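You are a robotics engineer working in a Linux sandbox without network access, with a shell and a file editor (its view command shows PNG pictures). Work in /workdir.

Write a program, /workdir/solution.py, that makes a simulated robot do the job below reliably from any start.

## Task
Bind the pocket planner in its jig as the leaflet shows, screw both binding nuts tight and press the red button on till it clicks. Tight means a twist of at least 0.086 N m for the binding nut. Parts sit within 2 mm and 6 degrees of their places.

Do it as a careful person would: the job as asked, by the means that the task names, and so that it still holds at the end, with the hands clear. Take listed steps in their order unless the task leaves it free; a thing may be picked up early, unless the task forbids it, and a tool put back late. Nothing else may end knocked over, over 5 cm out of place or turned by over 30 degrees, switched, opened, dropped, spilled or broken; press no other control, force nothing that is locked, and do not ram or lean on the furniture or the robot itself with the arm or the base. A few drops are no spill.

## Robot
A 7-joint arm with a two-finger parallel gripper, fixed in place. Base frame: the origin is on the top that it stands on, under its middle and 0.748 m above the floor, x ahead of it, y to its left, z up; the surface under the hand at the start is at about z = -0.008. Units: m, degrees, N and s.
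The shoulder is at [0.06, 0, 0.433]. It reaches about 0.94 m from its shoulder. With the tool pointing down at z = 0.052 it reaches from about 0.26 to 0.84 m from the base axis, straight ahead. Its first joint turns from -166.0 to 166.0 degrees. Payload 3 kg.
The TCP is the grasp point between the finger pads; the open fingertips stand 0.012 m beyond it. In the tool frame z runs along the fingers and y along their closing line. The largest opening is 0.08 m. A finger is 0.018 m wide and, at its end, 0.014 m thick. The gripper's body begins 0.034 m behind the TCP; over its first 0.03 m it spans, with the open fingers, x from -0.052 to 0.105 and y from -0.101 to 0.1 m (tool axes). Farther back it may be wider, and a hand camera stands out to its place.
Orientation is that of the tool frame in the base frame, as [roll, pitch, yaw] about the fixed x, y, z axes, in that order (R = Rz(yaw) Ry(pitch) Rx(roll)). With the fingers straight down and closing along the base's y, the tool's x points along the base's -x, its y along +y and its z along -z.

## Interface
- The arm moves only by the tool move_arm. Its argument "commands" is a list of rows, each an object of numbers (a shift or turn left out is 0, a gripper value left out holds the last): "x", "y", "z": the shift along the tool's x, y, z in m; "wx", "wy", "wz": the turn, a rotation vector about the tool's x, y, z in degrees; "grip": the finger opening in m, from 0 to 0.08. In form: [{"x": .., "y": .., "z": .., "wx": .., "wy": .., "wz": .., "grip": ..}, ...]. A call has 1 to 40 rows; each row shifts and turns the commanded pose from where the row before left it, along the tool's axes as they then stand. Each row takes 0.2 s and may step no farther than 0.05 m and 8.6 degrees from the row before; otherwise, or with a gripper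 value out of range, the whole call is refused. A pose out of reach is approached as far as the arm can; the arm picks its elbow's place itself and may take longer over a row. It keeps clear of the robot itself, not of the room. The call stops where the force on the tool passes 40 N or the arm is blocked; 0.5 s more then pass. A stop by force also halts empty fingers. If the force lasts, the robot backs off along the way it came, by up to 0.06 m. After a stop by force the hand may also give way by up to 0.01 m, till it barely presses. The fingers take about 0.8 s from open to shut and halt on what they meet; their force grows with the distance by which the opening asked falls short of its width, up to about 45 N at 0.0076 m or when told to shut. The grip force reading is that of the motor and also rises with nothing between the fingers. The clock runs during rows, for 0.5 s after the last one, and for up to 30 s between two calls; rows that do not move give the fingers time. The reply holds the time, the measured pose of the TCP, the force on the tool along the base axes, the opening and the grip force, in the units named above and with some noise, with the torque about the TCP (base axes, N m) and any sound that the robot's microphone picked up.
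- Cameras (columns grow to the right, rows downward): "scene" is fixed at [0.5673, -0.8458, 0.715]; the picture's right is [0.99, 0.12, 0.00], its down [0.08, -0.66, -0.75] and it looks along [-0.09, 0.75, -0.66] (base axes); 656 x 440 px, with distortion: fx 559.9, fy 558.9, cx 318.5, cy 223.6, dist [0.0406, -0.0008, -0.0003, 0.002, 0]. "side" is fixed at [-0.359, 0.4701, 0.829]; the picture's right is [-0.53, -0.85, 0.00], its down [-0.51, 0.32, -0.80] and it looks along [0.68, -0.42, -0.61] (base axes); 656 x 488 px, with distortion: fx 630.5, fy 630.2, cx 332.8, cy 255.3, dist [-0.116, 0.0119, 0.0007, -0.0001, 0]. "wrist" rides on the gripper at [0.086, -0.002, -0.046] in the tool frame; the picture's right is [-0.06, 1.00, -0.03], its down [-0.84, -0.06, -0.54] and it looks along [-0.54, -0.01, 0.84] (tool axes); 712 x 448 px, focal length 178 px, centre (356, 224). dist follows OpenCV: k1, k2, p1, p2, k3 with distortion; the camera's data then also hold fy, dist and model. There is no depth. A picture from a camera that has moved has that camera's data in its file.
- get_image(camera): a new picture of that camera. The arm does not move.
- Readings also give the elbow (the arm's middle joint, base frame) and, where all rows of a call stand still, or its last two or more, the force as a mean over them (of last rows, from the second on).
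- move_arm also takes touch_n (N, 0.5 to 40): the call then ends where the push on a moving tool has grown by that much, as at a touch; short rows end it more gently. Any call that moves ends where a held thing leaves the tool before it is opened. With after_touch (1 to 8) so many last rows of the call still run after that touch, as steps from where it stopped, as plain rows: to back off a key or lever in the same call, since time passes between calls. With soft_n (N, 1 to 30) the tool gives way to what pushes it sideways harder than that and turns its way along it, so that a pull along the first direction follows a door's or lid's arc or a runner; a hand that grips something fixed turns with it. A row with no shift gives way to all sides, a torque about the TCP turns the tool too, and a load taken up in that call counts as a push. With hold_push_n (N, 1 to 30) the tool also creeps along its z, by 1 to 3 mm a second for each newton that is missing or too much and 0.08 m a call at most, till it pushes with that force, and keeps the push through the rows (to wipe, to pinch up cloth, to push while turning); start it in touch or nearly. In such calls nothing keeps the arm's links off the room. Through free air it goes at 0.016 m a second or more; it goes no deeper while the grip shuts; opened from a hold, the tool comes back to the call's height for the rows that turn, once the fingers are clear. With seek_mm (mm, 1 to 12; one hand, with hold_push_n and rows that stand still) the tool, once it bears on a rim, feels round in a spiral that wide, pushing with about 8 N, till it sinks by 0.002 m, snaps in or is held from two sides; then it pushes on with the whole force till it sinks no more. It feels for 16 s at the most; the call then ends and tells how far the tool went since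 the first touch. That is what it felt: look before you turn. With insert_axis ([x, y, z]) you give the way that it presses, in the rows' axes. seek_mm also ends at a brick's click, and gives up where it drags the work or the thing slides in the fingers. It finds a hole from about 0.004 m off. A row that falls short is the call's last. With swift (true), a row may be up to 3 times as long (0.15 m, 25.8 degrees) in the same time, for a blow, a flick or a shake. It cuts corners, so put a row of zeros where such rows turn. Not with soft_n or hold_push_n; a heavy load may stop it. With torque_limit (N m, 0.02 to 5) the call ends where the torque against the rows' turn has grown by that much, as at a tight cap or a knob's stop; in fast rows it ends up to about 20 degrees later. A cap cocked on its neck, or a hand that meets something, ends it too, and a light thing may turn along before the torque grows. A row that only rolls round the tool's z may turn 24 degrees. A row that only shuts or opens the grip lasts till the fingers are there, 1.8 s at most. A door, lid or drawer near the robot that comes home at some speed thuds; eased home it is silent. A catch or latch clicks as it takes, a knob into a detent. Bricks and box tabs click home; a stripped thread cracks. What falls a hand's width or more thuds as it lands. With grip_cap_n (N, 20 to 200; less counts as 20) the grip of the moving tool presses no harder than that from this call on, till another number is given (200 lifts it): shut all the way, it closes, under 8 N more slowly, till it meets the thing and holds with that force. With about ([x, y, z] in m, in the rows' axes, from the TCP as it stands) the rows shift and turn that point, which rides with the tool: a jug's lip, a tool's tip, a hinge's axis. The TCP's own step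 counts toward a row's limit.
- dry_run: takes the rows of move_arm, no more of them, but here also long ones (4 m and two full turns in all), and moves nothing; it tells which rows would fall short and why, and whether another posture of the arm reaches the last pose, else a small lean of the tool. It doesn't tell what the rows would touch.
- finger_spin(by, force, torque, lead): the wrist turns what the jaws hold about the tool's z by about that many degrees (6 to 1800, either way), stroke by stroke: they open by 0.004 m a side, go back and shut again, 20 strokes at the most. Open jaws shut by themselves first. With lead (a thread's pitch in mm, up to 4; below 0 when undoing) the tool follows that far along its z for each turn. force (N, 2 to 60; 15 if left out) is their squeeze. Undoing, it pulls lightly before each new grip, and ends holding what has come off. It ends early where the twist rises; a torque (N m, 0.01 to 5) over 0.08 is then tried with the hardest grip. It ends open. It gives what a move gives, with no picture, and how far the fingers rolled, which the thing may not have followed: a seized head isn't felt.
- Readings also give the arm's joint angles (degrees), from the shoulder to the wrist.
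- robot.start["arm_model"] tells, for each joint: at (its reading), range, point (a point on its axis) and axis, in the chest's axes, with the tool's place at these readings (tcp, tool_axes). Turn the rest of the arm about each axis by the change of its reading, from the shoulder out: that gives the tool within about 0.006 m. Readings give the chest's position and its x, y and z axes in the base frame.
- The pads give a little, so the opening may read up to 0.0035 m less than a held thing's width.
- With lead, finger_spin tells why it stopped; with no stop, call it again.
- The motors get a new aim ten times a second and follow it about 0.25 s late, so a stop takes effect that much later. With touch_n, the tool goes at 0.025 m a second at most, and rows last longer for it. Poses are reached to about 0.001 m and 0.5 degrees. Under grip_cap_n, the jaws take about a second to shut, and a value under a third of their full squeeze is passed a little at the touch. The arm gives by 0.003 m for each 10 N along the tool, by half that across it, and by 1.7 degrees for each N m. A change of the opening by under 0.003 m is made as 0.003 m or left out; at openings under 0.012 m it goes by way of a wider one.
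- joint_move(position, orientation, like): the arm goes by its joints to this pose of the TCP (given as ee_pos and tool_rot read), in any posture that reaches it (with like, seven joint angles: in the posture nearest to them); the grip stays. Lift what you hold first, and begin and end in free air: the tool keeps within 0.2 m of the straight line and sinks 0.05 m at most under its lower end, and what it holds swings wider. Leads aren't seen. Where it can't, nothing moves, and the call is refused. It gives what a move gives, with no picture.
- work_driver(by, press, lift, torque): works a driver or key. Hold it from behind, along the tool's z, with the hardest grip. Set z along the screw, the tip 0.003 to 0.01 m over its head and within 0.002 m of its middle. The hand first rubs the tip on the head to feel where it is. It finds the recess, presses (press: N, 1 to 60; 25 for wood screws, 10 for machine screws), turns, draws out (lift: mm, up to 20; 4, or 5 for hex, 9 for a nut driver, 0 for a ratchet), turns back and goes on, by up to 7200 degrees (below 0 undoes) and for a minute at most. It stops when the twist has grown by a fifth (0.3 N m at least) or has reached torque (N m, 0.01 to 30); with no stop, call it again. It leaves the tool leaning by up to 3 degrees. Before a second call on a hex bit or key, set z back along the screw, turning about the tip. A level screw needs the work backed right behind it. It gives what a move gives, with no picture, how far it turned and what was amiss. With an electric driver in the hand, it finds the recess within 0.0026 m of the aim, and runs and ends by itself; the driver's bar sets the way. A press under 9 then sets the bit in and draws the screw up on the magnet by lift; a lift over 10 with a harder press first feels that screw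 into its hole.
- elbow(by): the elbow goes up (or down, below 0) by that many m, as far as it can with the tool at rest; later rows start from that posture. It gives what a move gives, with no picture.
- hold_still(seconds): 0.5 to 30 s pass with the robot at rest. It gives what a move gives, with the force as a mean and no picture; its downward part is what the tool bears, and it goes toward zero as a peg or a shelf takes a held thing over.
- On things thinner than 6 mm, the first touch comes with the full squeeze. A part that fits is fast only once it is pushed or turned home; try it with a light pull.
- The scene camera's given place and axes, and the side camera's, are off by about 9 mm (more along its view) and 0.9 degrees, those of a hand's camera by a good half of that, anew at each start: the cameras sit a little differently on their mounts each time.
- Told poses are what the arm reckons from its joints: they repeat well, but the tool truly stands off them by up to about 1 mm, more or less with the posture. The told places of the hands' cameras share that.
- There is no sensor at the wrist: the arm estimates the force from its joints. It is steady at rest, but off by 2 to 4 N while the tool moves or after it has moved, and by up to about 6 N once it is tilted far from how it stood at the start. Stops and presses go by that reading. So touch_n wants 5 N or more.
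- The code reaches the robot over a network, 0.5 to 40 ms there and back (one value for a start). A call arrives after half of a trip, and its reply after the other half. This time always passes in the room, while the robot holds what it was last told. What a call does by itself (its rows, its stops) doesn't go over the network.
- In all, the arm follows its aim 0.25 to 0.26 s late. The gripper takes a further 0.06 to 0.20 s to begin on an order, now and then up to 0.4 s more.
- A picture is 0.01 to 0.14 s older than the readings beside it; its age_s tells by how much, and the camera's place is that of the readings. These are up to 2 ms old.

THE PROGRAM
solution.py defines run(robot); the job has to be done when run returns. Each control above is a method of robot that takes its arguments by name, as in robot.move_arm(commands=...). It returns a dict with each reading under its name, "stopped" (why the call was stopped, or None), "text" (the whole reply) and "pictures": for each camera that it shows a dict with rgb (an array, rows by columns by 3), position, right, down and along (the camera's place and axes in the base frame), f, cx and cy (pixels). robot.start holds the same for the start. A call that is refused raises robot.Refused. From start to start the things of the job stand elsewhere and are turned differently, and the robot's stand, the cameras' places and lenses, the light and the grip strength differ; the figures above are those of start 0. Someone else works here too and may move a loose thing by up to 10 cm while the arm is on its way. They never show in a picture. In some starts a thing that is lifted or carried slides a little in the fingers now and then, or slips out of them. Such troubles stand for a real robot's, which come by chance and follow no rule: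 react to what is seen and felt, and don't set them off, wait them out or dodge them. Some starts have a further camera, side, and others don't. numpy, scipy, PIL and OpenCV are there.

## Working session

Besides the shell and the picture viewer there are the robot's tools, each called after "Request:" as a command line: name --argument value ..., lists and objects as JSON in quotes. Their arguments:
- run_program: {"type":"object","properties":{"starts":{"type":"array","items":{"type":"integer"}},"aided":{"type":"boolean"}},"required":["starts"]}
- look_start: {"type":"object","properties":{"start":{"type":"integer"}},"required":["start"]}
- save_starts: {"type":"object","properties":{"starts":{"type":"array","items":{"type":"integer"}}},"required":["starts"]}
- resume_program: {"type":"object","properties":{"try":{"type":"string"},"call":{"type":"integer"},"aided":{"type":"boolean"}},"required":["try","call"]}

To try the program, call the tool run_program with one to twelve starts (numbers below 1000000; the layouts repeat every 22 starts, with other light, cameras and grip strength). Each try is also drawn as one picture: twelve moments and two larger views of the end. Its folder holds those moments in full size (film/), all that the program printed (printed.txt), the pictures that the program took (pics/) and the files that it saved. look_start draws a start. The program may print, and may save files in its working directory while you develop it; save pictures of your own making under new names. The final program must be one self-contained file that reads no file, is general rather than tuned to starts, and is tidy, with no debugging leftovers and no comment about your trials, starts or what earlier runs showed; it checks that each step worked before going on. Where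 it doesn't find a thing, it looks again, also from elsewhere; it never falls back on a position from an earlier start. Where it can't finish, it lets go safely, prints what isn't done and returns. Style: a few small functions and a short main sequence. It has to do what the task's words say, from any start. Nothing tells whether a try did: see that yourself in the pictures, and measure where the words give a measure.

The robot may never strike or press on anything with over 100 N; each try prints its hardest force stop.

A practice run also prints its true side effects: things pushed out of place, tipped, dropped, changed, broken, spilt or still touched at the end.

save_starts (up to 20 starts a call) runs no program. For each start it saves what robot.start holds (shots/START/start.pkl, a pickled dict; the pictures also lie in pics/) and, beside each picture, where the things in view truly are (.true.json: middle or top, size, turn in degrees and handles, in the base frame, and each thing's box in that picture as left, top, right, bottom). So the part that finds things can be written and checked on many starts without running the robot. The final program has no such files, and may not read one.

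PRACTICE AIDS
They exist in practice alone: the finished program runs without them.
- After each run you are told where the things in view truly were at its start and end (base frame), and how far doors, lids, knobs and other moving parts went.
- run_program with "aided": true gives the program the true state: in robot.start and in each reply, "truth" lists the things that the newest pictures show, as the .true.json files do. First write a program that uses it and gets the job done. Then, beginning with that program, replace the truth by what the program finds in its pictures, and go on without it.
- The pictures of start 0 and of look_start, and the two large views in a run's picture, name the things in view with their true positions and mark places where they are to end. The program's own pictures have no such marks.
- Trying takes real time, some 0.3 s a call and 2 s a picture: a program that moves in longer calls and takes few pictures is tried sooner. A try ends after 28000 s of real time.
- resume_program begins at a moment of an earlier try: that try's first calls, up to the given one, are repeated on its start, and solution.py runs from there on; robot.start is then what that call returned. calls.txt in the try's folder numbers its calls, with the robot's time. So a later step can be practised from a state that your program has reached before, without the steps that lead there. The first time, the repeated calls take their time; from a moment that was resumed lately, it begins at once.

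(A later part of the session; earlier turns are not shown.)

```bash
cd /workdir && cat src/60_sheets.py
```

```text
# ---------------------------------------------------------------- stacking the sheets

Grasp = namedtuple("Grasp", "side offset lean roll")
MARGIN, BITE, SWIVEL_OPENING, DRAG_LAG = 0.008, 0.0035, 0.07, 2


def grasps(stances, rolls):
    """Ways to pinch a sheet across its width, the plainest first. A stance is an offset and a lean toward one end."""
    found = {Grasp(side, end * offset, -end * lean * side // 90, sign * roll)
             for side, (offset, lean), roll, end, sign in product((-90, 90), stances, rolls, (1, -1), (1, -1))}
    return sorted(found, key=lambda g: (g.side / 180 + abs(np.array(g[1:])) @ [0.09, 0.14, 0.5], g))


NEAT_STANCES = [(0, 0), (12, 0), (23, 0), (23, 10), (23, 20)]
NEAT_GRASPS = grasps(NEAT_STANCES, (0, 4, 8))
ROUGH_GRASPS = grasps(NEAT_STANCES + [(42, 0), (42, 10), (42, 20), (42, 35)], (0, 4, 8, 13))
DITHER = np.array([(0, 0), (0, 0), (1, 0), (-0.5, 0.9), (-0.5, -0.9), (0, 0), (-1, 0), (0.5, 0.9), (0.5, -0.9),
                   (1.5, 0.9), (-1.5, 0.9), (0, -1.7), (0, 1.7), (1.5, -0.9), (-1.5, -0.9)]) * 0.0007


class Handler:
    """What the handling of all parts has in common."""

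    def __init__(self, work):
        self.work, self.arm, self.origin, self.blocked = work, work.arm, None, []

    def pinch(self, part, hand, narrowest, widest):
        """Go down to the pose by feel and shut the fingers on a part; false if they are blocked."""
        if self.arm.try_move(hand @ shift(z=-0.012), step=0.005, rest=2, touch_n=9):
            self.arm.feel(hand)
        if self.arm.pose[2, 3] - hand[2, 3] > 0.0028:
            say('    blocked', (self.arm.pose[2, 3] - hand[2, 3]) * 1e3)
            self.blocked.append(hand)
            self.arm.try_move(hand @ shift(z=-0.03))
            return False
        self.origin = self.arm.aim
        if not narrowest < self.arm.grip(0) / self.work.mm < widest:
            self.blocked.append(hand)
            self.arm.grip(widest * self.work.mm)
            raise Trouble(f"the fingers missed the {part.name}")
        self.blocked.clear()
        return True

    def look_down(self, part, held):
        """Measure the held part and the jig, going higher if the jig isn't where it was."""
        for rise in 0.05, 0.12, None:
            view = self.arm.look()
            held = self.see_held(view, part, held)
            if self.work.see_jig(view):
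                return held
            if rise:
                self.work.carry(hand_at(place(self.arm.aim) + [0, 0, rise], heading(self.arm.aim), 150 * rise))
        raise Trouble("the jig is not to be seen")

    def put_down(self, hand):
        if apart(self.arm.aim, hand) > 0.003:
            self.work.carry(raised(hand, 0.012))
        self.arm.feel(hand)
        self.release()

    def release(self):
        self.arm.grip(self.arm.reply["opening"] + MARGIN)
        self.arm.try_move(raised(self.arm.aim, 0.045), step=0.02)

    def let_go(self):
        """Lay what is still held back where it came from, or else on what is below it."""
        for back in True, False:
            with suppress(Trouble):
                if self.arm.holds():
                    self.put_down(self.origin if back and self.origin is not None else raised(self.arm.aim, -0.2))
        self.arm.grip(max(self.arm.reply["opening"], 0.025))

    def persist(self, part, attempt, done):
        """Repeat an attempt until it is found done; a lost part is sought first where the hand last had it."""
        for _ in range(6):
            try:
                say('==', part.name)
                self.origin = None
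                attempt()
            except Trouble as trouble:
                say('TROUBLE', trouble)
                print(f"{part.name}: {trouble}")
                self.let_go()
            last = level_at(self.arm.pose, self.work.desk + 0.03)
            if done():
                return
            if self.origin is not None:
                self.work.loose.insert(0, (part.colour, last))
        raise Trouble(f"the {part.name} is not in its place")


class Stacker(Handler):
    """Fetches the sheets and lays them in the jig."""

    def __init__(self, work):
        super().__init__(work)
        self.dragged, self.tops, self.opening = [], {0: np.inf}, 56 * work.mm + MARGIN

    def recognise(self, view, sheet, expected):
        """The pose of a sheet of this kind near where it is expected, be it level or leaning on something."""
        work, fits = self.work, []
        others = [pose for colour, pose in work.loose if pose is not expected and colour != "cover" and work.on_riser(pose)]
        planes = [levelled(expected)] + [level_at(expected, work.desk + z) for z in np.arange(5) * 0.015]
        planes += [level_at(expected, work.desk + 0.04) @ turn(z=heading(work.jig) + yaw) @ turn(y=42) @ shift(z=z)
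                   for z, yaw in product((0, 0.02, -0.02, 0.04, -0.04), range(0, 360, 45))]
        for number, plane in enumerate(planes):
            guesses = search(view, PAGE, plane, 0.12, 5 if number < 6 else 1) + [expected] * (number == 0)
            for guess, tilt in product(both_ways(guesses), ((0, 0), (16, 0), (-16, 0), (0, 16), (0, -16))):
                found = fit([view], sheet.model, guess @ turn(*tilt), tilt=15, reach=8)
                if (found.body > 0.55 and found.detail > 0.45 and quality(found) > 1.2
                        and all(apart(found.pose, other) > 0.01 for other in others)
                        and sheet.colour in work.colours_of(sheet_tint(view, found.pose)[0])):
                    fits.append((quality(found) - 4 * apart(found.pose, expected), found.pose))
            if any(score > 1.55 - 0.04 * min(number, 6) for score, _ in fits):
                break
        say('    recognise', number, sorted({(int(s * 20) * 5, int(apart(p, expected) * 200) * 5, int(slant(p) / 5) * 5) for s, p in fits})[::-1][:3])
        return max(fits, key=lambda entry: entry[0])[1] if fits else None

    def measure(self, view, sheet, pose):
        """Map the ground round a sheet; gives its pose, from two more views if it has left its riser."""
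        views = [view]
        if not self.work.on_riser(pose):
            views = self.work.two_views(pose) + views
            guesses = [pose] + [raised(levelled(pose), z) for z in (0, -0.006, 0.006)]
            before, pose = pose, max((fit(views, sheet.model, guess, tilt=15, reach=8) for guess in guesses), key=quality).pose
            say('    measure', err(pose, before))
        self.work.see_ground([view.without([(sheet.model, pose)]) for view in views])
        return pose

    def find(self, sheet):
        """Look for a sheet where its kind was last seen, and over the whole desk if it isn't there."""
        work = self.work
        self.arm.grip(0.08)
        for swing in 0, 10, None:
            for expected in [pose for colour, pose in work.loose if colour == sheet.colour]:
                for yaw in None, azimuth(expected) + 60:
                    view = work.view_of(expected, yaw)
                    pose = self.recognise(view, sheet, expected)
                    if pose is not None:
                        taken = min(work.loose, key=lambda entry: (entry[0] != sheet.colour, apart(entry[1], pose)))
                        work.loose = [entry for entry in work.loose if entry is not taken]
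                        return self.measure(view, sheet, pose)
            if swing is not None:
                seen = work.sheets_in(work.overview(swing))
                work.loose = [(colour, found.pose) for found, tint in seen for colour in work.colours_of(tint)]
        raise Trouble(f"the {sheet.name} is not to be seen")

    def hand_for(self, sheet, pose, grasp):
        """The tool's pose for a grasp, with the shallower finger reaching BITE below the sheet's face."""
        mm = self.work.mm
        hand = (pose @ shift(0, grasp.offset * mm, sheet.model[0].top * mm) @ turn(z=grasp.side) @ DOWN
                @ turn(y=grasp.lean) @ turn(x=grasp.roll) @ shift(z=-FINGERTIP))
        return raised(hand, abs(pose[:3, 2] @ hand[:3, :2]) @ [0.006, -28 * mm] - BITE)

    def bites(self, sheet, pose, grasp, hand):
        """Whether what the sheet lies on lets the fingers down far enough."""
        corners = np.vstack([prism_corners(prism) for prism in sheet.model]) * self.work.mm
        lifted = self.work.ground.gaps(pose, corners[:4]).min() > 0.004
        floor = apply(pose, corners)[:, 2].min() - 0.007 * lifted
        bite = BITE + apply(hand, fingers(self.opening))[..., 2].min() - floor
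        return bite > (0.0022 if grasp.roll else 0.0012) and apply(inv(hand) @ pose, corners)[:, 2].min() > -0.036

    def plan(self, sheet, pose, rims=(0.002, -0.001)):
        """A grasp, roomy if possible, that takes the sheet to the jig or else to a free riser; gives the riser too."""
        work = self.work
        neat = [grasp for grasp in NEAT_GRASPS if abs(grasp.roll) < 5 or work.stack < 10]
        for (choices, risers), rim in product(((neat, [None]), (ROUGH_GRASPS, both_ways(work.free_risers()))), rims):
            for grasp in choices:
                hand = self.hand_for(sheet, pose, grasp)
                if (all(apart(hand, other) > 0.03 for other in self.blocked) and work.has_room(hand, self.opening, rim)
                        and self.bites(sheet, pose, grasp, hand) and work.can_reach(hand)):
                    for riser in risers:
                        goal = (work.stack_pose(work.stack) if riser is None else riser) @ inv(pose) @ hand
                        at_ease = riser is not None or handy(goal @ turn(0.6 * grasp.roll, 0.6 * grasp.lean))
                        if at_ease and work.has_room(goal, self.opening) and work.can_carry(hand, goal):
                            say('  plan', grasp, rim * 1e3, 'r', distance(pose), 'tilt', np.degrees(pose[2, :2]), 'z', (pose[2, 3] - self.work.desk) / self.work.mm, '' if riser is None else 'ROUGH')
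                            return grasp, riser
        return None

    def pick(self, sheet, pose, grasp):
        """Pinch the sheet after a last look at it; gives its pose in the tool's frame, or None if blocked."""
        hand = self.hand_for(sheet, pose, grasp)
        self.work.visit(hand @ shift(*place(inv(hand) @ backed(hand, 0.045)) * [1, 0, 1]))
        self.arm.grip(self.opening)
        found = fit([self.arm.look()], sheet.model, pose, rise=0.002, tilt=2)
        say('    hover', err(found.pose, pose), found.body, found.detail)
        if found.body < 0.6:
            self.blocked.append(hand)
        elif self.pinch(sheet, self.hand_for(sheet, found.pose, grasp), 46, 64):
            return inv(self.arm.pose) @ found.pose
        return None

    def lift_by_post(self, sheet, pose):
        """Take the back cover by one of its posts to a free riser; false if there is no way."""
        work = self.work
        for lean, side, post in product((0, 20, -20, 40, -40), (0, 180, 90, -90), POSTS):
            hold = shift(*np.r_[post, 26] * work.mm) @ turn(z=side) @ DOWN @ turn(y=lean)
            hand = pose @ hold
            if all(apart(hand, other) > 0.01 for other in self.blocked) and work.has_room(raised(hand, -0.006), 0.02, 0.003):
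                for riser in both_ways(work.free_risers()):
                    if work.has_room(riser @ hold, 0.02) and work.can_carry(hand, riser @ hold):
                        say('  plan post', lean, side, post, slant(pose))
                        work.visit(hand @ shift(z=-0.05))
                        self.arm.grip(0.02)
                        if self.pinch(sheet, hand, 1, 8):
                            self.put_down(riser @ hold)
                            work.loose[0] = sheet.colour, riser
                        return True
        return False

    def strokes(self, sheet, pose, drag):
        """The first and last poses of the tool with which its fingertips have room for a drag."""
        work, opening = self.work, SWIVEL_OPENING * bool(drag.spin)
        spot = apply(pose, np.r_[drag.press, sheet.model[0].top] * work.mm)
        pull = shift(*levelled(pose)[:2, :2] @ (drag.pull + DRAG_LAG * unit(drag.pull)) * work.mm)
        stances = product((0, -10, 15, -20, 30), (0, 180) if drag.spin else range(-90, 270, 30))
        hands = [hand_at(spot, heading(pose) + yaw, lean) @ shift(0.009 * np.sign(lean), 0, -FINGERTIP) for lean, yaw in stances]
        for hand in sorted(hands, key=strain) if sheet.model is not BACK or drag.press[0] > 0 or not drag.press[1] else ():
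            if work.has_room(hand, opening) and work.has_room(raised(pull @ spun(hand, drag.spin), 0.012), opening):
                yield hand, pull @ spun(hand, drag.spin)

    def way_out(self, sheet, pose):
        """The first drag toward a place where the sheet can be pinched; not one that has been to no avail."""
        work = self.work
        vain = [drag for drag, start in self.dragged if in_vain(drag, start, pose)]

        def possible(drag):
            return (all(norm(unit(np.r_[drag.pull, drag.spin]) - unit(np.r_[other.pull, other.spin])) > 0.1 for other in vain)
                    and any(self.strokes(sheet, pose, drag)))

        for rim in 0.004, 0.001:
            for goal, drag in chain(work.ground.swivels(pose, possible), islice(work.ground.drags(pose, possible), 400)):
                if (drag.spin or apart(goal, pose) > 0.009 * max(len(vain), 1)) and self.plan(sheet, goal, [rim]):
                    say('  drag', tuple(drag), 'to', err(goal, levelled(pose)), 'tilt', np.degrees(pose[2, :2]), 'z', (pose[2, 3] - self.work.desk) / self.work.mm)
                    self.dragged.append((drag, pose))
                    return drag
        self.blocked.clear()
        self.dragged.clear()
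        raise Trouble(f"the {sheet.name} is hemmed in")

    def drag(self, sheet, pose):
        """Move a sheet that can't be pinched along with the fingertips."""
        work, arm = self.work, self.arm
        drag = self.way_out(sheet, pose)
        for hand, end in self.strokes(sheet, pose, drag):
            if arm.reaches(*work.approach(raised(hand, -0.006)), raised(end, -0.006)):
                say('    stroke', 180 - slant(hand), heading(hand) - heading(pose))
                work.visit(backed(hand, 0.04))
                arm.grip(SWIVEL_OPENING * bool(drag.spin))
                arm.move(raised(hand, 0.008 + slant(pose) / 2500), step=0.01)
                arm.feel(raised(hand, -0.04), 5 + slant(pose) / 8)
                arm.try_move(end @ inv(hand) @ arm.aim, step=0.0015, twist=2, rest=2, hold_push_n=5)
                arm.aim = arm.pose
                arm.try_move(raised(arm.aim, 0.015), backed(arm.aim, 0.05))
                return

    def see_held(self, view, sheet, held):
        """Measure anew how the sheet sits in the fingers, and blot it out of the view."""
        hand = self.arm.pose
        found = fit([view], sheet.model, hand @ held, tilt=5)
        for slide, dip in product((0, 0.008, -0.008), (0, 12, -12, 24, -24)) if found.body < 0.8 else ():
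            other = fit([view], sheet.model, hand @ shift(slide) @ turn(y=dip) @ held, tilt=15, reach=12)
            if other.body > max(found.body + 0.1, 0.75) and abs(other.pose[:3, 0] @ hand[:3, 1]) > 0.96:
                found = other
        say('    held', err(inv(hand) @ found.pose, held), found.body, found.detail)
        if found.body < 0.4:
            raise Trouble(f"the {sheet.name} is not seen in the fingers")
        for prism in slab(28, 59, 0, sheet.model[0].top), *sheet.model:
            view.paint(view.hidden, apply(found.pose, prism_corners(prism) * self.work.mm), 5)
        return inv(hand) @ found.pose

    def fetch(self, sheet):
        """Get the sheet into a neat grasp; if it lies awkwardly, by way of a free riser or after dragging it."""
        work = self.work
        for _ in range(8):
            pose = self.find(sheet)
            work.loose.insert(0, (sheet.colour, pose))
            grasp, riser = self.plan(sheet, pose) or (None, None)
            if grasp is None:
                if not (sheet.model is BACK and self.lift_by_post(sheet, pose)):
                    self.drag(sheet, pose)
            elif (held := self.pick(sheet, pose, grasp)) is not None:
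                work.loose.pop(0)
                if riser is None:
                    return held
                self.arm.move(raised(self.arm.aim, 0.012), backed(self.arm.aim, 0.035))
                self.put_down(riser @ inv(self.see_held(self.arm.look(), sheet, held)))
                work.loose.insert(0, (sheet.colour, riser))
        raise Trouble(f"the {sheet.name} can't be taken")

    def line_up(self, sheet, held, height, dither):
        """Hold the sheet level and exactly over its place; gives how it sits in the fingers."""
        for _ in range(4):
            self.arm.settle(shift(*dither) @ self.work.stack_pose(height) @ inv(held))
            held = self.look_down(sheet, held)
            miss = inv(shift(*dither) @ self.work.stack_pose(height)) @ self.arm.pose @ held
            say('    lined', err(miss, np.eye(4)))
            if norm(place(miss)[:2]) < 0.0005 and norm(rotvec(miss)) < 1:
                break
        return held

    def lower(self, held):
        """Lower the sheet to the stack, easing it past the guides and the posts' shoulders; false if it is blocked."""
        work, arm = self.work, self.arm
        tips = apply(arm.pose, fingers(arm.reply["opening"])[:, ::4].reshape(-1, 3))[:, 2].min()
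        bottom = min((arm.pose @ held)[2, 3], tips if work.stack else tips + 0.007)
        goal = raised(arm.aim, work.stack_pose(work.stack + 0.3)[2, 3] - bottom)
        for _ in range(5):
            arm.feel(goal)
            left, height = arm.pose[2, 3] - goal[2, 3], work.height_of(arm.pose @ held)
            say('    lower left', left * 1e3, 'height', height)
            if left < (0.0023 if work.stack else 0.0008) and height < POST_SHOULDER - 1.1:
                return True
            if height > POST_TOP - 4:
                return False
            arm.stir(raised(goal, max(left - 0.001, 0)))
        return left < 0.0023

    def lay(self, sheet, held):
        """Carry the sheet to the jig and lower it between the guides or onto the posts."""
        entry = POST_TOP if self.work.stack else GUIDE_TOP
        self.work.carry(self.work.stack_pose(60) @ inv(held))
        held = self.look_down(sheet, held)
        self.work.carry(self.work.stack_pose(60) @ inv(held))
        for dither in DITHER:
            held = self.line_up(sheet, held, entry + 4, dither)
            above = self.arm.aim
            if self.lower(held):
                held = self.see_held(self.arm.look(), sheet, held)
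                miss = inv(self.work.stack_pose(self.work.stack)) @ self.arm.pose @ held
                say('    down', err(miss, np.eye(4)))
                if slant(miss) < (3 if self.work.stack else 1.7):
                    return self.release()
            self.arm.move(raised(self.arm.aim, above[2, 3] - self.arm.aim[2, 3]), step=0.005)
        raise Trouble(f"the {sheet.name} does not go into its place")

    def check(self, sheet):
        """Whether the sheet lies flat in its place; notes where the posts stand in the jig."""
        work, top = self.work, self.work.stack + sheet.model[0].top
        view = work.view_of(work.jig, heading(work.jig) - 90)
        work.see_jig(view)
        found = fit([view], sheet.model, work.stack_pose(work.stack), tilt=5, reach=4)
        miss = inv(work.stack_pose(work.stack)) @ found.pose
        standing = fit([view], posts(top), work.stack_pose(0), rise=0, reach=2)
        say('    check', err(miss, np.eye(4)), found.body, found.detail, np.sort([norm(t - sheet_tint(view, found.pose)[0]) for t in work.tints.values()])[:2], 'posts', err(standing.pose, work.jig)[[0, 1, 5]], standing.body, standing.detail)
        tint = self.tops[top] = sheet_tint(view, found.pose)[0]
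        say('    change', norm(tint - self.tops[work.stack]))
        if found.body < 0.78 or norm(place(miss)[:2]) > 0.004 or abs(heading(miss)) > 3:
            return False
        if sheet.colour not in work.colours_of(tint) or norm(tint - self.tops[work.stack]) < 0.25:
            return False
        if top < 24 and standing.detail > 0.45 and apart(standing.pose, work.jig) < 0.0013:
            change, trust = inv(work.stack_pose(0)) @ standing.pose, 0.4 if work.stack else 1
            work.seat = work.seat @ shift(*trust * place(change)) @ turn(z=trust * heading(change))
        if miss[2, 3] < 0.002 and slant(miss) < 2:
            return True
        spot = work.stack_pose(top) @ shift(-0.012)
        felt = work.touch(place(spot), heading(self.arm.aim), rubs=1) - spot[2, 3]
        say('    tamp', felt * 1e3)
        return felt < 0.0015

    def add(self, sheet):
        self.persist(sheet, lambda: self.lay(sheet, self.fetch(sheet)), lambda: self.check(sheet))
        self.work.stack += sheet.model[0].top
```

```bash
cd /workdir && cat src/70_fittings.py src/90_main.py logwrap.py bench.py build.sh bench.sh
```

```text
# ---------------------------------------------------------------- the nuts and the button

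SEARCH_SPOTS = [(0, -0.16), (-0.15, -0.12), (0.15, -0.12), (-0.15, 0), (0.15, 0), (0, 0), (0, -0.28), (-0.3, -0.1), (0.3, -0.1)]
TIPPING_SPOT, PINCH_HEIGHT = (10, -30), 0.002


class Fitter(Handler):
    """Fetches the nuts and the button and fixes them on the stack."""

    def __init__(self, work):
        super().__init__(work)
        self.opening = 17 * work.mm + MARGIN

    def seek(self, spot):
        """Look at a spot from two sides and note the loose fittings round it; gives the views."""
        work = self.work
        views = work.two_views(spot)
        seen = see_fittings(views, [level_at(spot, work.desk + z * work.mm) for z in (7, 15, 25, 68)], 0.14)
        work.loose = [(colour, pose) for colour, pose in seen if (inv(work.leaflet) @ pose)[2, 3] > 0.008
                      and pose[2, 3] > work.desk - 0.008
                      and all(apart(pose, work.stack_pose(0, other)) > 0.008 for other in work.fitted)
                      ] + [entry for entry in work.loose if apart(entry[1], spot) > 0.1]
        return views

    def find(self, part):
        """The pose of a loose fitting as seen from close by."""
        work = self.work
        self.arm.grip(0.08)
        spots = [pose for colour, pose in work.loose if colour == part.colour]
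        for spot in spots + [work.jig @ shift(x, y) for x, y in SEARCH_SPOTS]:
            for _ in range(3):
                views = self.seek(spot)
                near = [pose for colour, pose in work.loose if colour == part.colour]
                if not near:
                    break
                pose = min(near, key=lambda other: apart(other, spot) > 0.02)
                if apart(pose, spot) < 0.02:
                    say('  found', place(pose) * 1e3, slant(pose), (pose[2, 3] - work.desk) * 1e3)
                    work.loose = [entry for entry in work.loose if entry[1] is not pose]
                    work.see_ground(views)
                    return pose
                spot = pose
        raise Trouble(f"the {part.name} is not to be seen")

    def grasps(self, pose):
        """Poses of the tool that pinch a fitting's rim with the fingertips just over what it lies on."""
        lying = abs(pose[2, 2]) < 0.5
        floor = middle(pose)[2] - 0.0083 if lying else min(pose[2, 3], apply(pose, (0, 0, 0.01))[2])
        yaw = bearing(pose[:3, 2]) if lying else heading(self.work.trays[2][1]) + 90
        leans = (-20, -10, 0, 12, 25) if slant(pose) > 45 else (0, 10, -7, 20)
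        ways = product(leans, (0, 0.004, -0.004, 0.0065, -0.0065), sorted([*range(-75, 90, 15), 88], key=abs), (0, 180))
        for lean, offset, skew, flip in sorted(ways, key=lambda way: (abs(way[1]) > 0.005, lying * min(way[2] % 90, -way[2] % 90))):
            hand = hand_at([*middle(pose)[:2], floor + 0.008], yaw + skew + flip, lean) @ shift(offset, 0, -0.006)
            yield hand @ shift(z=apply(hand, fingers(0))[..., 2].min() - floor - PINCH_HEIGHT)

    def goals(self, held, spot):
        """Poses of the tool that hold the fitting upright over a spot, or else that tip it over on the cover."""
        work, yaws = self.work, heading(self.work.jig) - 90 + np.array([0, 30, -30, 60, -60, 90, -90, 135, -135])
        tip = (bearing((-held[2, 2], held[0, 2])) + 135) % 360 - 135
        if abs(tip) < 35:
            hands = [hand_at((0, 0, 0), yaw, tip) for yaw in yaws]
            return [shift(*place(work.stack_pose(POST_TOP + 4, spot)) - place(hand @ held)) @ hand for hand in hands]
        skewed = abs(held[1, 2]) > 0.2
        leans = [tip + rest + short for rest, short in product((-90, 90) if skewed else (0, -90, 90), (0, -10, -18))]
        hands = [hand_at((0, 0, 0), yaw, lean) for lean, yaw in product(leans, yaws) if -35 < lean < 75]
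        target, corners = place(work.stack_pose(work.stack, TIPPING_SPOT)), fingers(0).reshape(-1, 3)
        corners = np.vstack([corners, apply(held, prism_corners(rod((0, 0), 7, 0, 10)) * work.mm)])
        return [shift(*target - [*middle(hand @ held)[:2], apply(hand, corners)[:, 2].min()]) @ hand for hand in hands]

    def plan(self, pose, spot):
        """The roomiest grasp with which the arm can take the fitting on, and the goals that go with it."""
        work = self.work
        for rim, hand in product((0.003, 0.001, -0.001, -0.003), self.grasps(pose)):
            tried = any(apart(hand, other) < 0.003 and norm(rotvec(inv(hand) @ other)) % 155 < 25 for other in self.blocked)
            if not tried and work.has_room(raised(hand, -PINCH_HEIGHT), self.opening, rim):
                goals = [goal for goal in self.goals(inv(hand) @ pose, spot) if work.has_room(goal, self.opening)]
                if goals and work.can_reach(hand) and any(work.can_carry(hand, goal) for goal in goals):
                    say('  plan', rim * 1e3, heading(hand) - heading(work.trays[2][1]), 180 - slant(hand), middle(inv(hand) @ pose)[0] * 1e3)
                    return hand, goals
        self.blocked.clear()
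        raise Trouble("there is no room for the fingers")

    def pick(self, part, pose, hand):
        """Feel for what the fitting lies on and pinch it just above that; gives its pose in the tool's frame, or None."""
        arm = self.arm
        self.work.visit(backed(hand, 0.07))
        arm.grip(self.opening)
        arm.settle(raised(hand, 0.035))
        touched = not arm.feel(raised(hand, -PINCH_HEIGHT - 0.003))
        higher = (arm.pose[2, 3] + PINCH_HEIGHT - hand[2, 3]) * touched
        say('    floor', touched, higher * 1e3)
        if higher > 0.0035:
            self.blocked.append(hand)
            arm.try_move(raised(hand, 0.05), step=0.01)
            return None
        hand, pose = raised(hand, higher), raised(pose, higher)
        if not self.pinch(part, hand, 5, 21):
            return None
        held = inv(arm.pose) @ pose
        return shift(y=-middle(held)[1]) @ held

    def see_held(self, view, part, held):
        """Measure whether the fitting has slid in the fingers; gives how it sits now."""
        found = fit([view], part.model, self.arm.pose @ held, rise=0.0003)
        slide = (inv(self.arm.pose) @ found.pose - held)[0, 3]
        say('    held', place(held) * 1e3, place(inv(self.arm.pose) @ found.pose) * 1e3, found.whole, distinctness([view], part.model, found.pose))
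        return shift(slide) @ held if found.whole > 0.5 and abs(slide) > 0.0015 else held

    def fetch(self, part, spot):
        """Bring the fitting upright over a spot of the stack; one that lies otherwise is tipped over first."""
        work = self.work
        for _ in range(10):
            pose = self.find(part)
            work.loose.insert(0, (part.colour, pose))
            hand, goals = self.plan(pose, spot)
            held = self.pick(part, pose, hand)
            if held is None:
                continue
            work.loose.pop(0)
            self.arm.move(raised(self.arm.aim, 0.04), step=0.02)
            goal = next((goal for goal in goals if self.arm.reaches(*work.route(self.arm.aim, goal))), None)
            if goal is None:
                self.blocked.append(hand)
                raise Trouble(f"the {part.name} can't be carried like this")
            say('  goal', heading(goal) - heading(work.jig), 180 - slant(goal))
            work.carry(raised(goal, 0.015))
            before, held = work.jig, self.look_down(part, held)
            goal = work.jig @ inv(before) @ goal
            if slant(pose) < 45:
                return goal, held
            self.put_down(raised(goal, -0.002))
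            work.loose.insert(0, (part.colour, goal @ held))
        raise Trouble(f"the {part.name} can't be taken")

    def mount(self, part, spot, top):
        """Set the fitting loosely on the post or stud that has its top at this height."""
        work, arm = self.work, self.arm
        goal, held = self.fetch(part, spot)
        for dither in 3 * DITHER[1:5]:
            goal = shift(*dither) @ shift(*place(work.stack_pose(top + 3, spot)) - place(goal @ held)) @ goal
            arm.settle(goal)
            for stirs in range(3):
                if stirs:
                    arm.stir(raised(goal, arm.pose[2, 3] - goal[2, 3] - 0.001))
                arm.feel(raised(goal, -0.012))
                sunk = top - work.height_of(arm.pose @ held)
                say('    mount', sunk, arm.reply["ft_force"], err(arm.pose, goal))
                if sunk > 1.2:
                    return self.release()
            arm.move(raised(goal, 0.008), step=0.005)
            held = self.look_down(part, held)
        raise Trouble(f"the {part.name} does not go on")

    def sits(self, part, spot):
        """Whether the fitting is seen on its post or stud."""
        work = self.work
        self.arm.grip(0.08)
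        view = work.view_of(work.jig, heading(work.jig) - 90)
        work.see_jig(view)
        found = fit([view], part.model, work.stack_pose(work.stack + 3, spot), rise=0.003)
        say('    sits', err(found.pose, work.stack_pose(work.stack, spot))[:3], found.whole, distinctness([view], part.model, found.pose))
        return distinctness([view], part.model, found.pose) > 0.7 and apart(found.pose, work.stack_pose(0, spot)) < 0.003

    def proud(self, part, spot):
        """By how many millimetres the fitting is felt to stand off the cover."""
        top = self.work.stack_pose(self.work.stack + part.model[-1].top, spot)
        gap = (self.work.touch(place(top), heading(self.work.jig) - 90) - top[2, 3]) / self.work.mm
        say('    proud', gap)
        return gap

    def tighten(self, post):
        """Spin a nut down its post; true if it stopped at the torque, down on the cover."""
        work, arm = self.work, self.arm
        gap = self.proud(NUT, post)
        hand = hand_at(place(work.stack_pose(work.stack + gap + 2.5, post)) + [0, 0, FINGERTIP], heading(work.jig) - 90)
        arm.grip(self.opening)
        arm.settle(hand)
        tight = any(arm.spin(1800, 0.12) for _ in range(6)) and arm.spin(90, 0.14)
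        arm.move(raised(arm.aim, 0.05), step=0.02)
        return tight and self.proud(NUT, post) < 1.5

    def press(self, spot):
        """Press on the button with the shut fingertips, harder and harder; true if it clicked."""
        work, arm = self.work, self.arm
        hand = hand_at(place(work.stack_pose(work.stack + 9, spot)) + [0, 0, FINGERTIP], heading(work.jig) - 90)
        arm.grip(0)
        arm.move(raised(hand, 0.05), raised(hand, 0.012))
        arm.feel(raised(hand, -0.002))
        for _ in range(16):
            if arm.clicks or arm.reply["ft_force"][2] > 33:
                break
            arm.try_move(raised(arm.aim, -0.001), rest=2)
            say('    press', arm.reply["ft_force"], work.height_of(arm.pose))
        arm.move(raised(hand, 0.06), step=0.02)
        return arm.clicks > 0

    def fix(self, part, spot, top, fasten):
        """Set a fitting on its spot and fasten it."""
        self.arm.clicks = 0
        for _ in range(3):
            if not self.sits(part, spot):
                self.persist(part, lambda: self.mount(part, spot, top), lambda: self.sits(part, spot))
            if fasten(spot):
                return self.work.fitted.append(spot)
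        raise Trouble(f"the {part.name} is not fast")


# ---------------------------------------------------------------- the job

def steps(work, order):
    """The names and actions of the job's steps, for this order of the dividers."""
    stacker, fitter = Stacker(work), Fitter(work)
    sheets = [Part("back cover", "cover", BACK)]
    for colour in order:
        sheets += [Part("page block", "page", PAGE), Part(f"{colour} divider", colour, DIVIDER)]
    for sheet in sheets + [Part("front cover", "cover", FRONT)]:
        yield sheet.name, partial(stacker.add, sheet)
    for post in POSTS:
        yield NUT.name, partial(fitter.fix, NUT, post, POST_TOP, fitter.tighten)
    yield BUTTON.name, partial(fitter.fix, BUTTON, STUD, STUD_TOP, fitter.press)


def run(robot):
    arm = Arm(robot)
    work, to_do = Workplace(arm), [("the whole job", None)]
    try:
        to_do = list(steps(work, work.survey()))
        while to_do:
            to_do[0][1]()
            to_do.pop(0)
            say('STATE' if len(to_do) == 3 else 'st', repr([a.tolist() for a in (work.jig, work.leaflet, work.seat, work.arm.calibration.mount)] + [float(work.mm), work.stack]))
        print("The planner is bound.")
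    except (Trouble, robot.Refused) as trouble:
        print(f"Stopped, because {trouble}. Not done:", ", ".join(name for name, _ in to_do))
    with suppress(Trouble, robot.Refused):
        arm.grip(max(arm.reply["opening"], 0.03))
        arm.move(raised(arm.aim, 0.04), aloft(raised(arm.aim, 0.04)))


# ---- development logging (not part of the final program)
import pickle as _pk, traceback as _tb, time as _tm
_T0, _CAP = [0], 100 * 60
class _Abort(Exception): pass
np.set_printoptions(suppress=True, linewidth=200, precision=2)
_LOG, _TXT = [], []
def say(*a):
    if a[0] in ('==', 'TROUBLE', 'GIVEUP', '  drag', 'END'): a += ('@%.1fm cpu %.1fm' % ((_tm.time() - _T0[0]) / 60, _tm.process_time() / 60),)
    _TXT.append('[%d] ' % len(_LOG) + ' '.join('%.4g' % x if isinstance(x, float) else str(x) for x in a))
class _Spy:
    def __init__(s, r):
        s.r, s.start, s.Refused = r, r.start, r.Refused
        _LOG.append(('start', {}, r.start))
    def __getattr__(s, n):
        def f(**k):
            if _tm.time() - _T0[0] > _CAP or _tm.process_time() > _CAP or len(_LOG) > 3000: raise _Abort('time cap')
            o = getattr(s.r, n)(**k); _LOG.append((n, k, o))
            if o.get('stopped'): say('   STOP', n, o['stopped'][:150], o.get('ft_force'))
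            if o.get('heard'): say('   SOUND', o['heard'])
            return o
        return f
def truth_now(name, near=(0, 0, 0)):
    for n, k, o in reversed(_LOG):
        c = [t for t in o.get('truth') or [] if t['name'] == name]
        if c: return min(c, key=lambda t: norm(np.array(t['centre']) - near))
_run = run
def run(robot):
    _LOG.clear(); _TXT.clear(); _T0[0] = _tm.time()
    try: _run(_Spy(robot))
    except Exception: say(_tb.format_exc()); print(_tb.format_exc()[-300:])
    say('END')
    open('log.txt', 'w').write('\n'.join(_TXT) + '\n'); _pk.dump(_LOG, open('log.pkl', 'wb'))
def err(a, b):
    d = inv(b) @ a; return np.r_[place(d) * 1e3, rotvec(d)]


# ---- drop bench (development only): lets each part fall once on its way
_rng, _dropped = np.random.default_rng(), set()
_carry, _persist = Workplace.carry, Handler.persist
def _bench_persist(self, part, attempt, done):
    self.work.armed = _rng.random() < (0.5 if part.model is PAGE else 1)
    try: _persist(self, part, attempt, done)
    except Trouble as t:
        say('GIVEUP', t)
        raise
def _bench_carry(self, goal):
    if getattr(self, 'armed', 0) and apart(goal, self.jig) < 0.06:
        self.armed, arm = False, self.arm
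        rows = arm.rows(self.route(arm.aim, goal), 0.04, 8)[:-1]
        k = int(_rng.integers(3, max(len(rows) - 1, 4)))
        rows = rows[:k + 2]; rows[min(k, len(rows) - 1)]['grip'] = min(arm.reply['opening'] + 0.01, 0.08)
        for first in range(0, len(rows), 40): arm.send(rows[first:first + 40])
        arm.aim = arm.pose
        say('DROP', apply(inv(self.jig), place(arm.pose)) * 1e3)
        raise Trouble('dropped')
    _carry(self, goal)
Workplace.carry, Handler.persist = _bench_carry, _bench_persist
print = lambda *a: None
cat src/*.py logwrap.py > solution.py && python -c "import solution"
cat src/*.py bench.py logwrap.py > solution.py && python3 -c "import solution"
```

```bash
cd /workdir && sh build.sh && python3 lint.py; cat sim.py ed.py; cat tmp/mc.py; ls tmp/S_*; df -h . | tail -1
```

```text
unused truth_now
no attr Handler see_held 1124
"""offline planning on the surveyed layouts (reach by handy only)"""
from dv import *
import dv
W=pickle.load(open('/workdir/tmp/W.pkl','rb'))
def world(s):
    class A:
        calibration=Calibration();aim=hand_at((.5,0,.3),180)
        def reaches(*g): return True
    w=Workplace(A);A.calibration.mm,w.jig,w.leaflet,loose,T=W[s];w.trays=list(zip((TRAY,TRAY,SMALL_TRAY),T))
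    tops=[levelled(p@shift(*np.r_[r,16]*w.mm)) for p in T[:2] for r in RISERS]
    w.loose=[(c,raised(levelled(p),tops[0][2,3]-p[2,3]) if min(apart(p,t) for t in tops)<.015 else p) for c,p in loose]
    w.can_carry=w.can_reach=lambda *a:True
    return w
def remap(w): w.ground=Ground(w.desk,w.trays+w.things(),w.mm)
def parts(w):
    P=[Part("back cover","cover",BACK)]
    for c in DIVIDERS: P+=[Part("page block","page",PAGE),Part(c,c,DIVIDER)]
    for sh in P+[Part("front cover","cover",FRONT)]:
        E=[e for e in w.loose if e[0]==sh.colour]
        e=min(E,key=lambda e:apart(e[1],w.trays[0][1]@shift(.09,-.12))) if sh.model is BACK else E[0]
        w.loose=[o for o in w.loose if o is not e];remap(w)
        yield sh,e[1]
        w.stack+=sh.model[0].top
def rest(w,pose,pull=(0,0),carve=True):
    lows=w.ground.lows(pose if carve else raised(levelled(pose),.2));i,j=np.array(pull)//CELL+CELLS;t=lows[:,i,j].argmin();a,b=np.degrees(np.arctan(TILTS[t]))
    return levelled(pose)@shift(*np.r_[pull,lows[t,i,j]]*w.mm+[0,0,.2*(not carve)])@turn(b,-a)
def solve(w,sh,pose):
    st=Stacker(w);out=[]
    for k in range(8):
        p=st.plan(sh,pose)
        if p: return out,p,pose
        try: d=st.way_out(sh,pose)
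        except Trouble: return out,None,pose
        out.append(tuple(d));pose=spun(pose,d.spin) if d.spin else rest(w,pose,d.pull)
    return out,None,pose
def states(run,kind=None): return [s for s in pickle.load(open(f'/workdir/tmp/S_{run}.pkl','rb')) if kind in (None,s['kind'])]
def restore(s):
    w=world(0);w.arm.calibration.mm,w.arm.calibration.mount=s['mm'],s['mount'];w.__dict__.update(s['w']);w.trays=list(zip((TRAY,TRAY,SMALL_TRAY),s['trays']));remap(w)
    sh=Part(s['name'],s['colour'],{'back':BACK,'fron':FRONT,'page':PAGE}.get(s['name'][:4],DIVIDER))
    return w,sh,s['pose']
def topview(w,poses,R=.16):
    c=levelled(w.jig);c[:2,3]=place(poses[0])[:2];x,y=np.meshgrid(np.arange(-R,R,.001),np.arange(R,-R,-.001))
    h=(c[2,3]-w.ground.gaps(c,np.dstack([x,y,0*x]))-w.desk)*5000;im=cv2.cvtColor(np.clip(h+30,0,255).astype(np.uint8),cv2.COLOR_GRAY2BGR)
    for k,p in enumerate(poses):
        q=apply(inv(c)@p,at_height(PAGE[0].outline,0)*w.mm);cv2.polylines(im,[np.c_[q[:,0]+R,R-q[:,1]].__mul__(1000).astype(np.int32)],True,(0,0,255) if k==0 else (0,200,0))
    return im
def cut(s,a,b,new):
    i=s.index(a);j=s.index(b,i) if b else len(s);return s[:i]+new+s[j:]
def rep(s,a,b):
    assert s.count(a)==1,(s.count(a),a);return s.replace(a,b)
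class F:
    def __init__(s,n):
        import glob;s.p=glob.glob(f'/workdir/src/{n}*')[0];s.t=open(s.p).read()
    def cut(s,a,b,new): s.t=cut(s.t,a,b,new);open(s.p,'w').write(s.t)
    def rep(s,a,b): s.t=rep(s.t,a,b);open(s.p,'w').write(s.t)
from sim import *
from multiprocessing import Pool
cv2.setNumThreads(0);quiet()
def cases(s,seed=0):
    w=world(s);rng=np.random.default_rng(s+100*seed)
    for k,(sh,pose) in enumerate(parts(w)):
        t=rng.random();d=(heading(w.jig)-heading(pose)+180)%360-180
        p=shift(*(place(pose)*(1-t)+place(w.jig)*t+np.r_[rng.normal(0,.008,2),0]))@turn(z=heading(pose)+t*d+rng.normal(0,5))
        if apart(p,w.jig)<.06: continue
        yield w,k,sh,rest(w,p,carve=False)
def one(s):
    R=[]
    for w,k,sh,p in cases(s):
        t0=time.time();out,pl,_=solve(w,sh,p);R.append((s,k,len(out),bool(pl),round(time.time()-t0),round(slant(p))))
    return R
if __name__=='__main__':
    R=sum(Pool(2).map(one,range(22),1),[]);A=np.array(R)
    print(len(A),'ok',A[:,3].sum(),'drags',np.bincount(A[A[:,3]==1,2]),'time',A[:,4].sum(),A[:,4].max())
    print([r for r in R if not r[3]])
tmp/S_037_start103.pkl
tmp/S_037_start106.pkl
tmp/S_037_start107.pkl
tmp/S_037_start109.pkl
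tmp/S_037_start88.pkl
tmp/S_037_start89.pkl
tmp/S_037_start91.pkl
tmp/S_037_start95.pkl
tmp/S_037_start97.pkl
/dev/vda        252G   16G   66G  20% /
```

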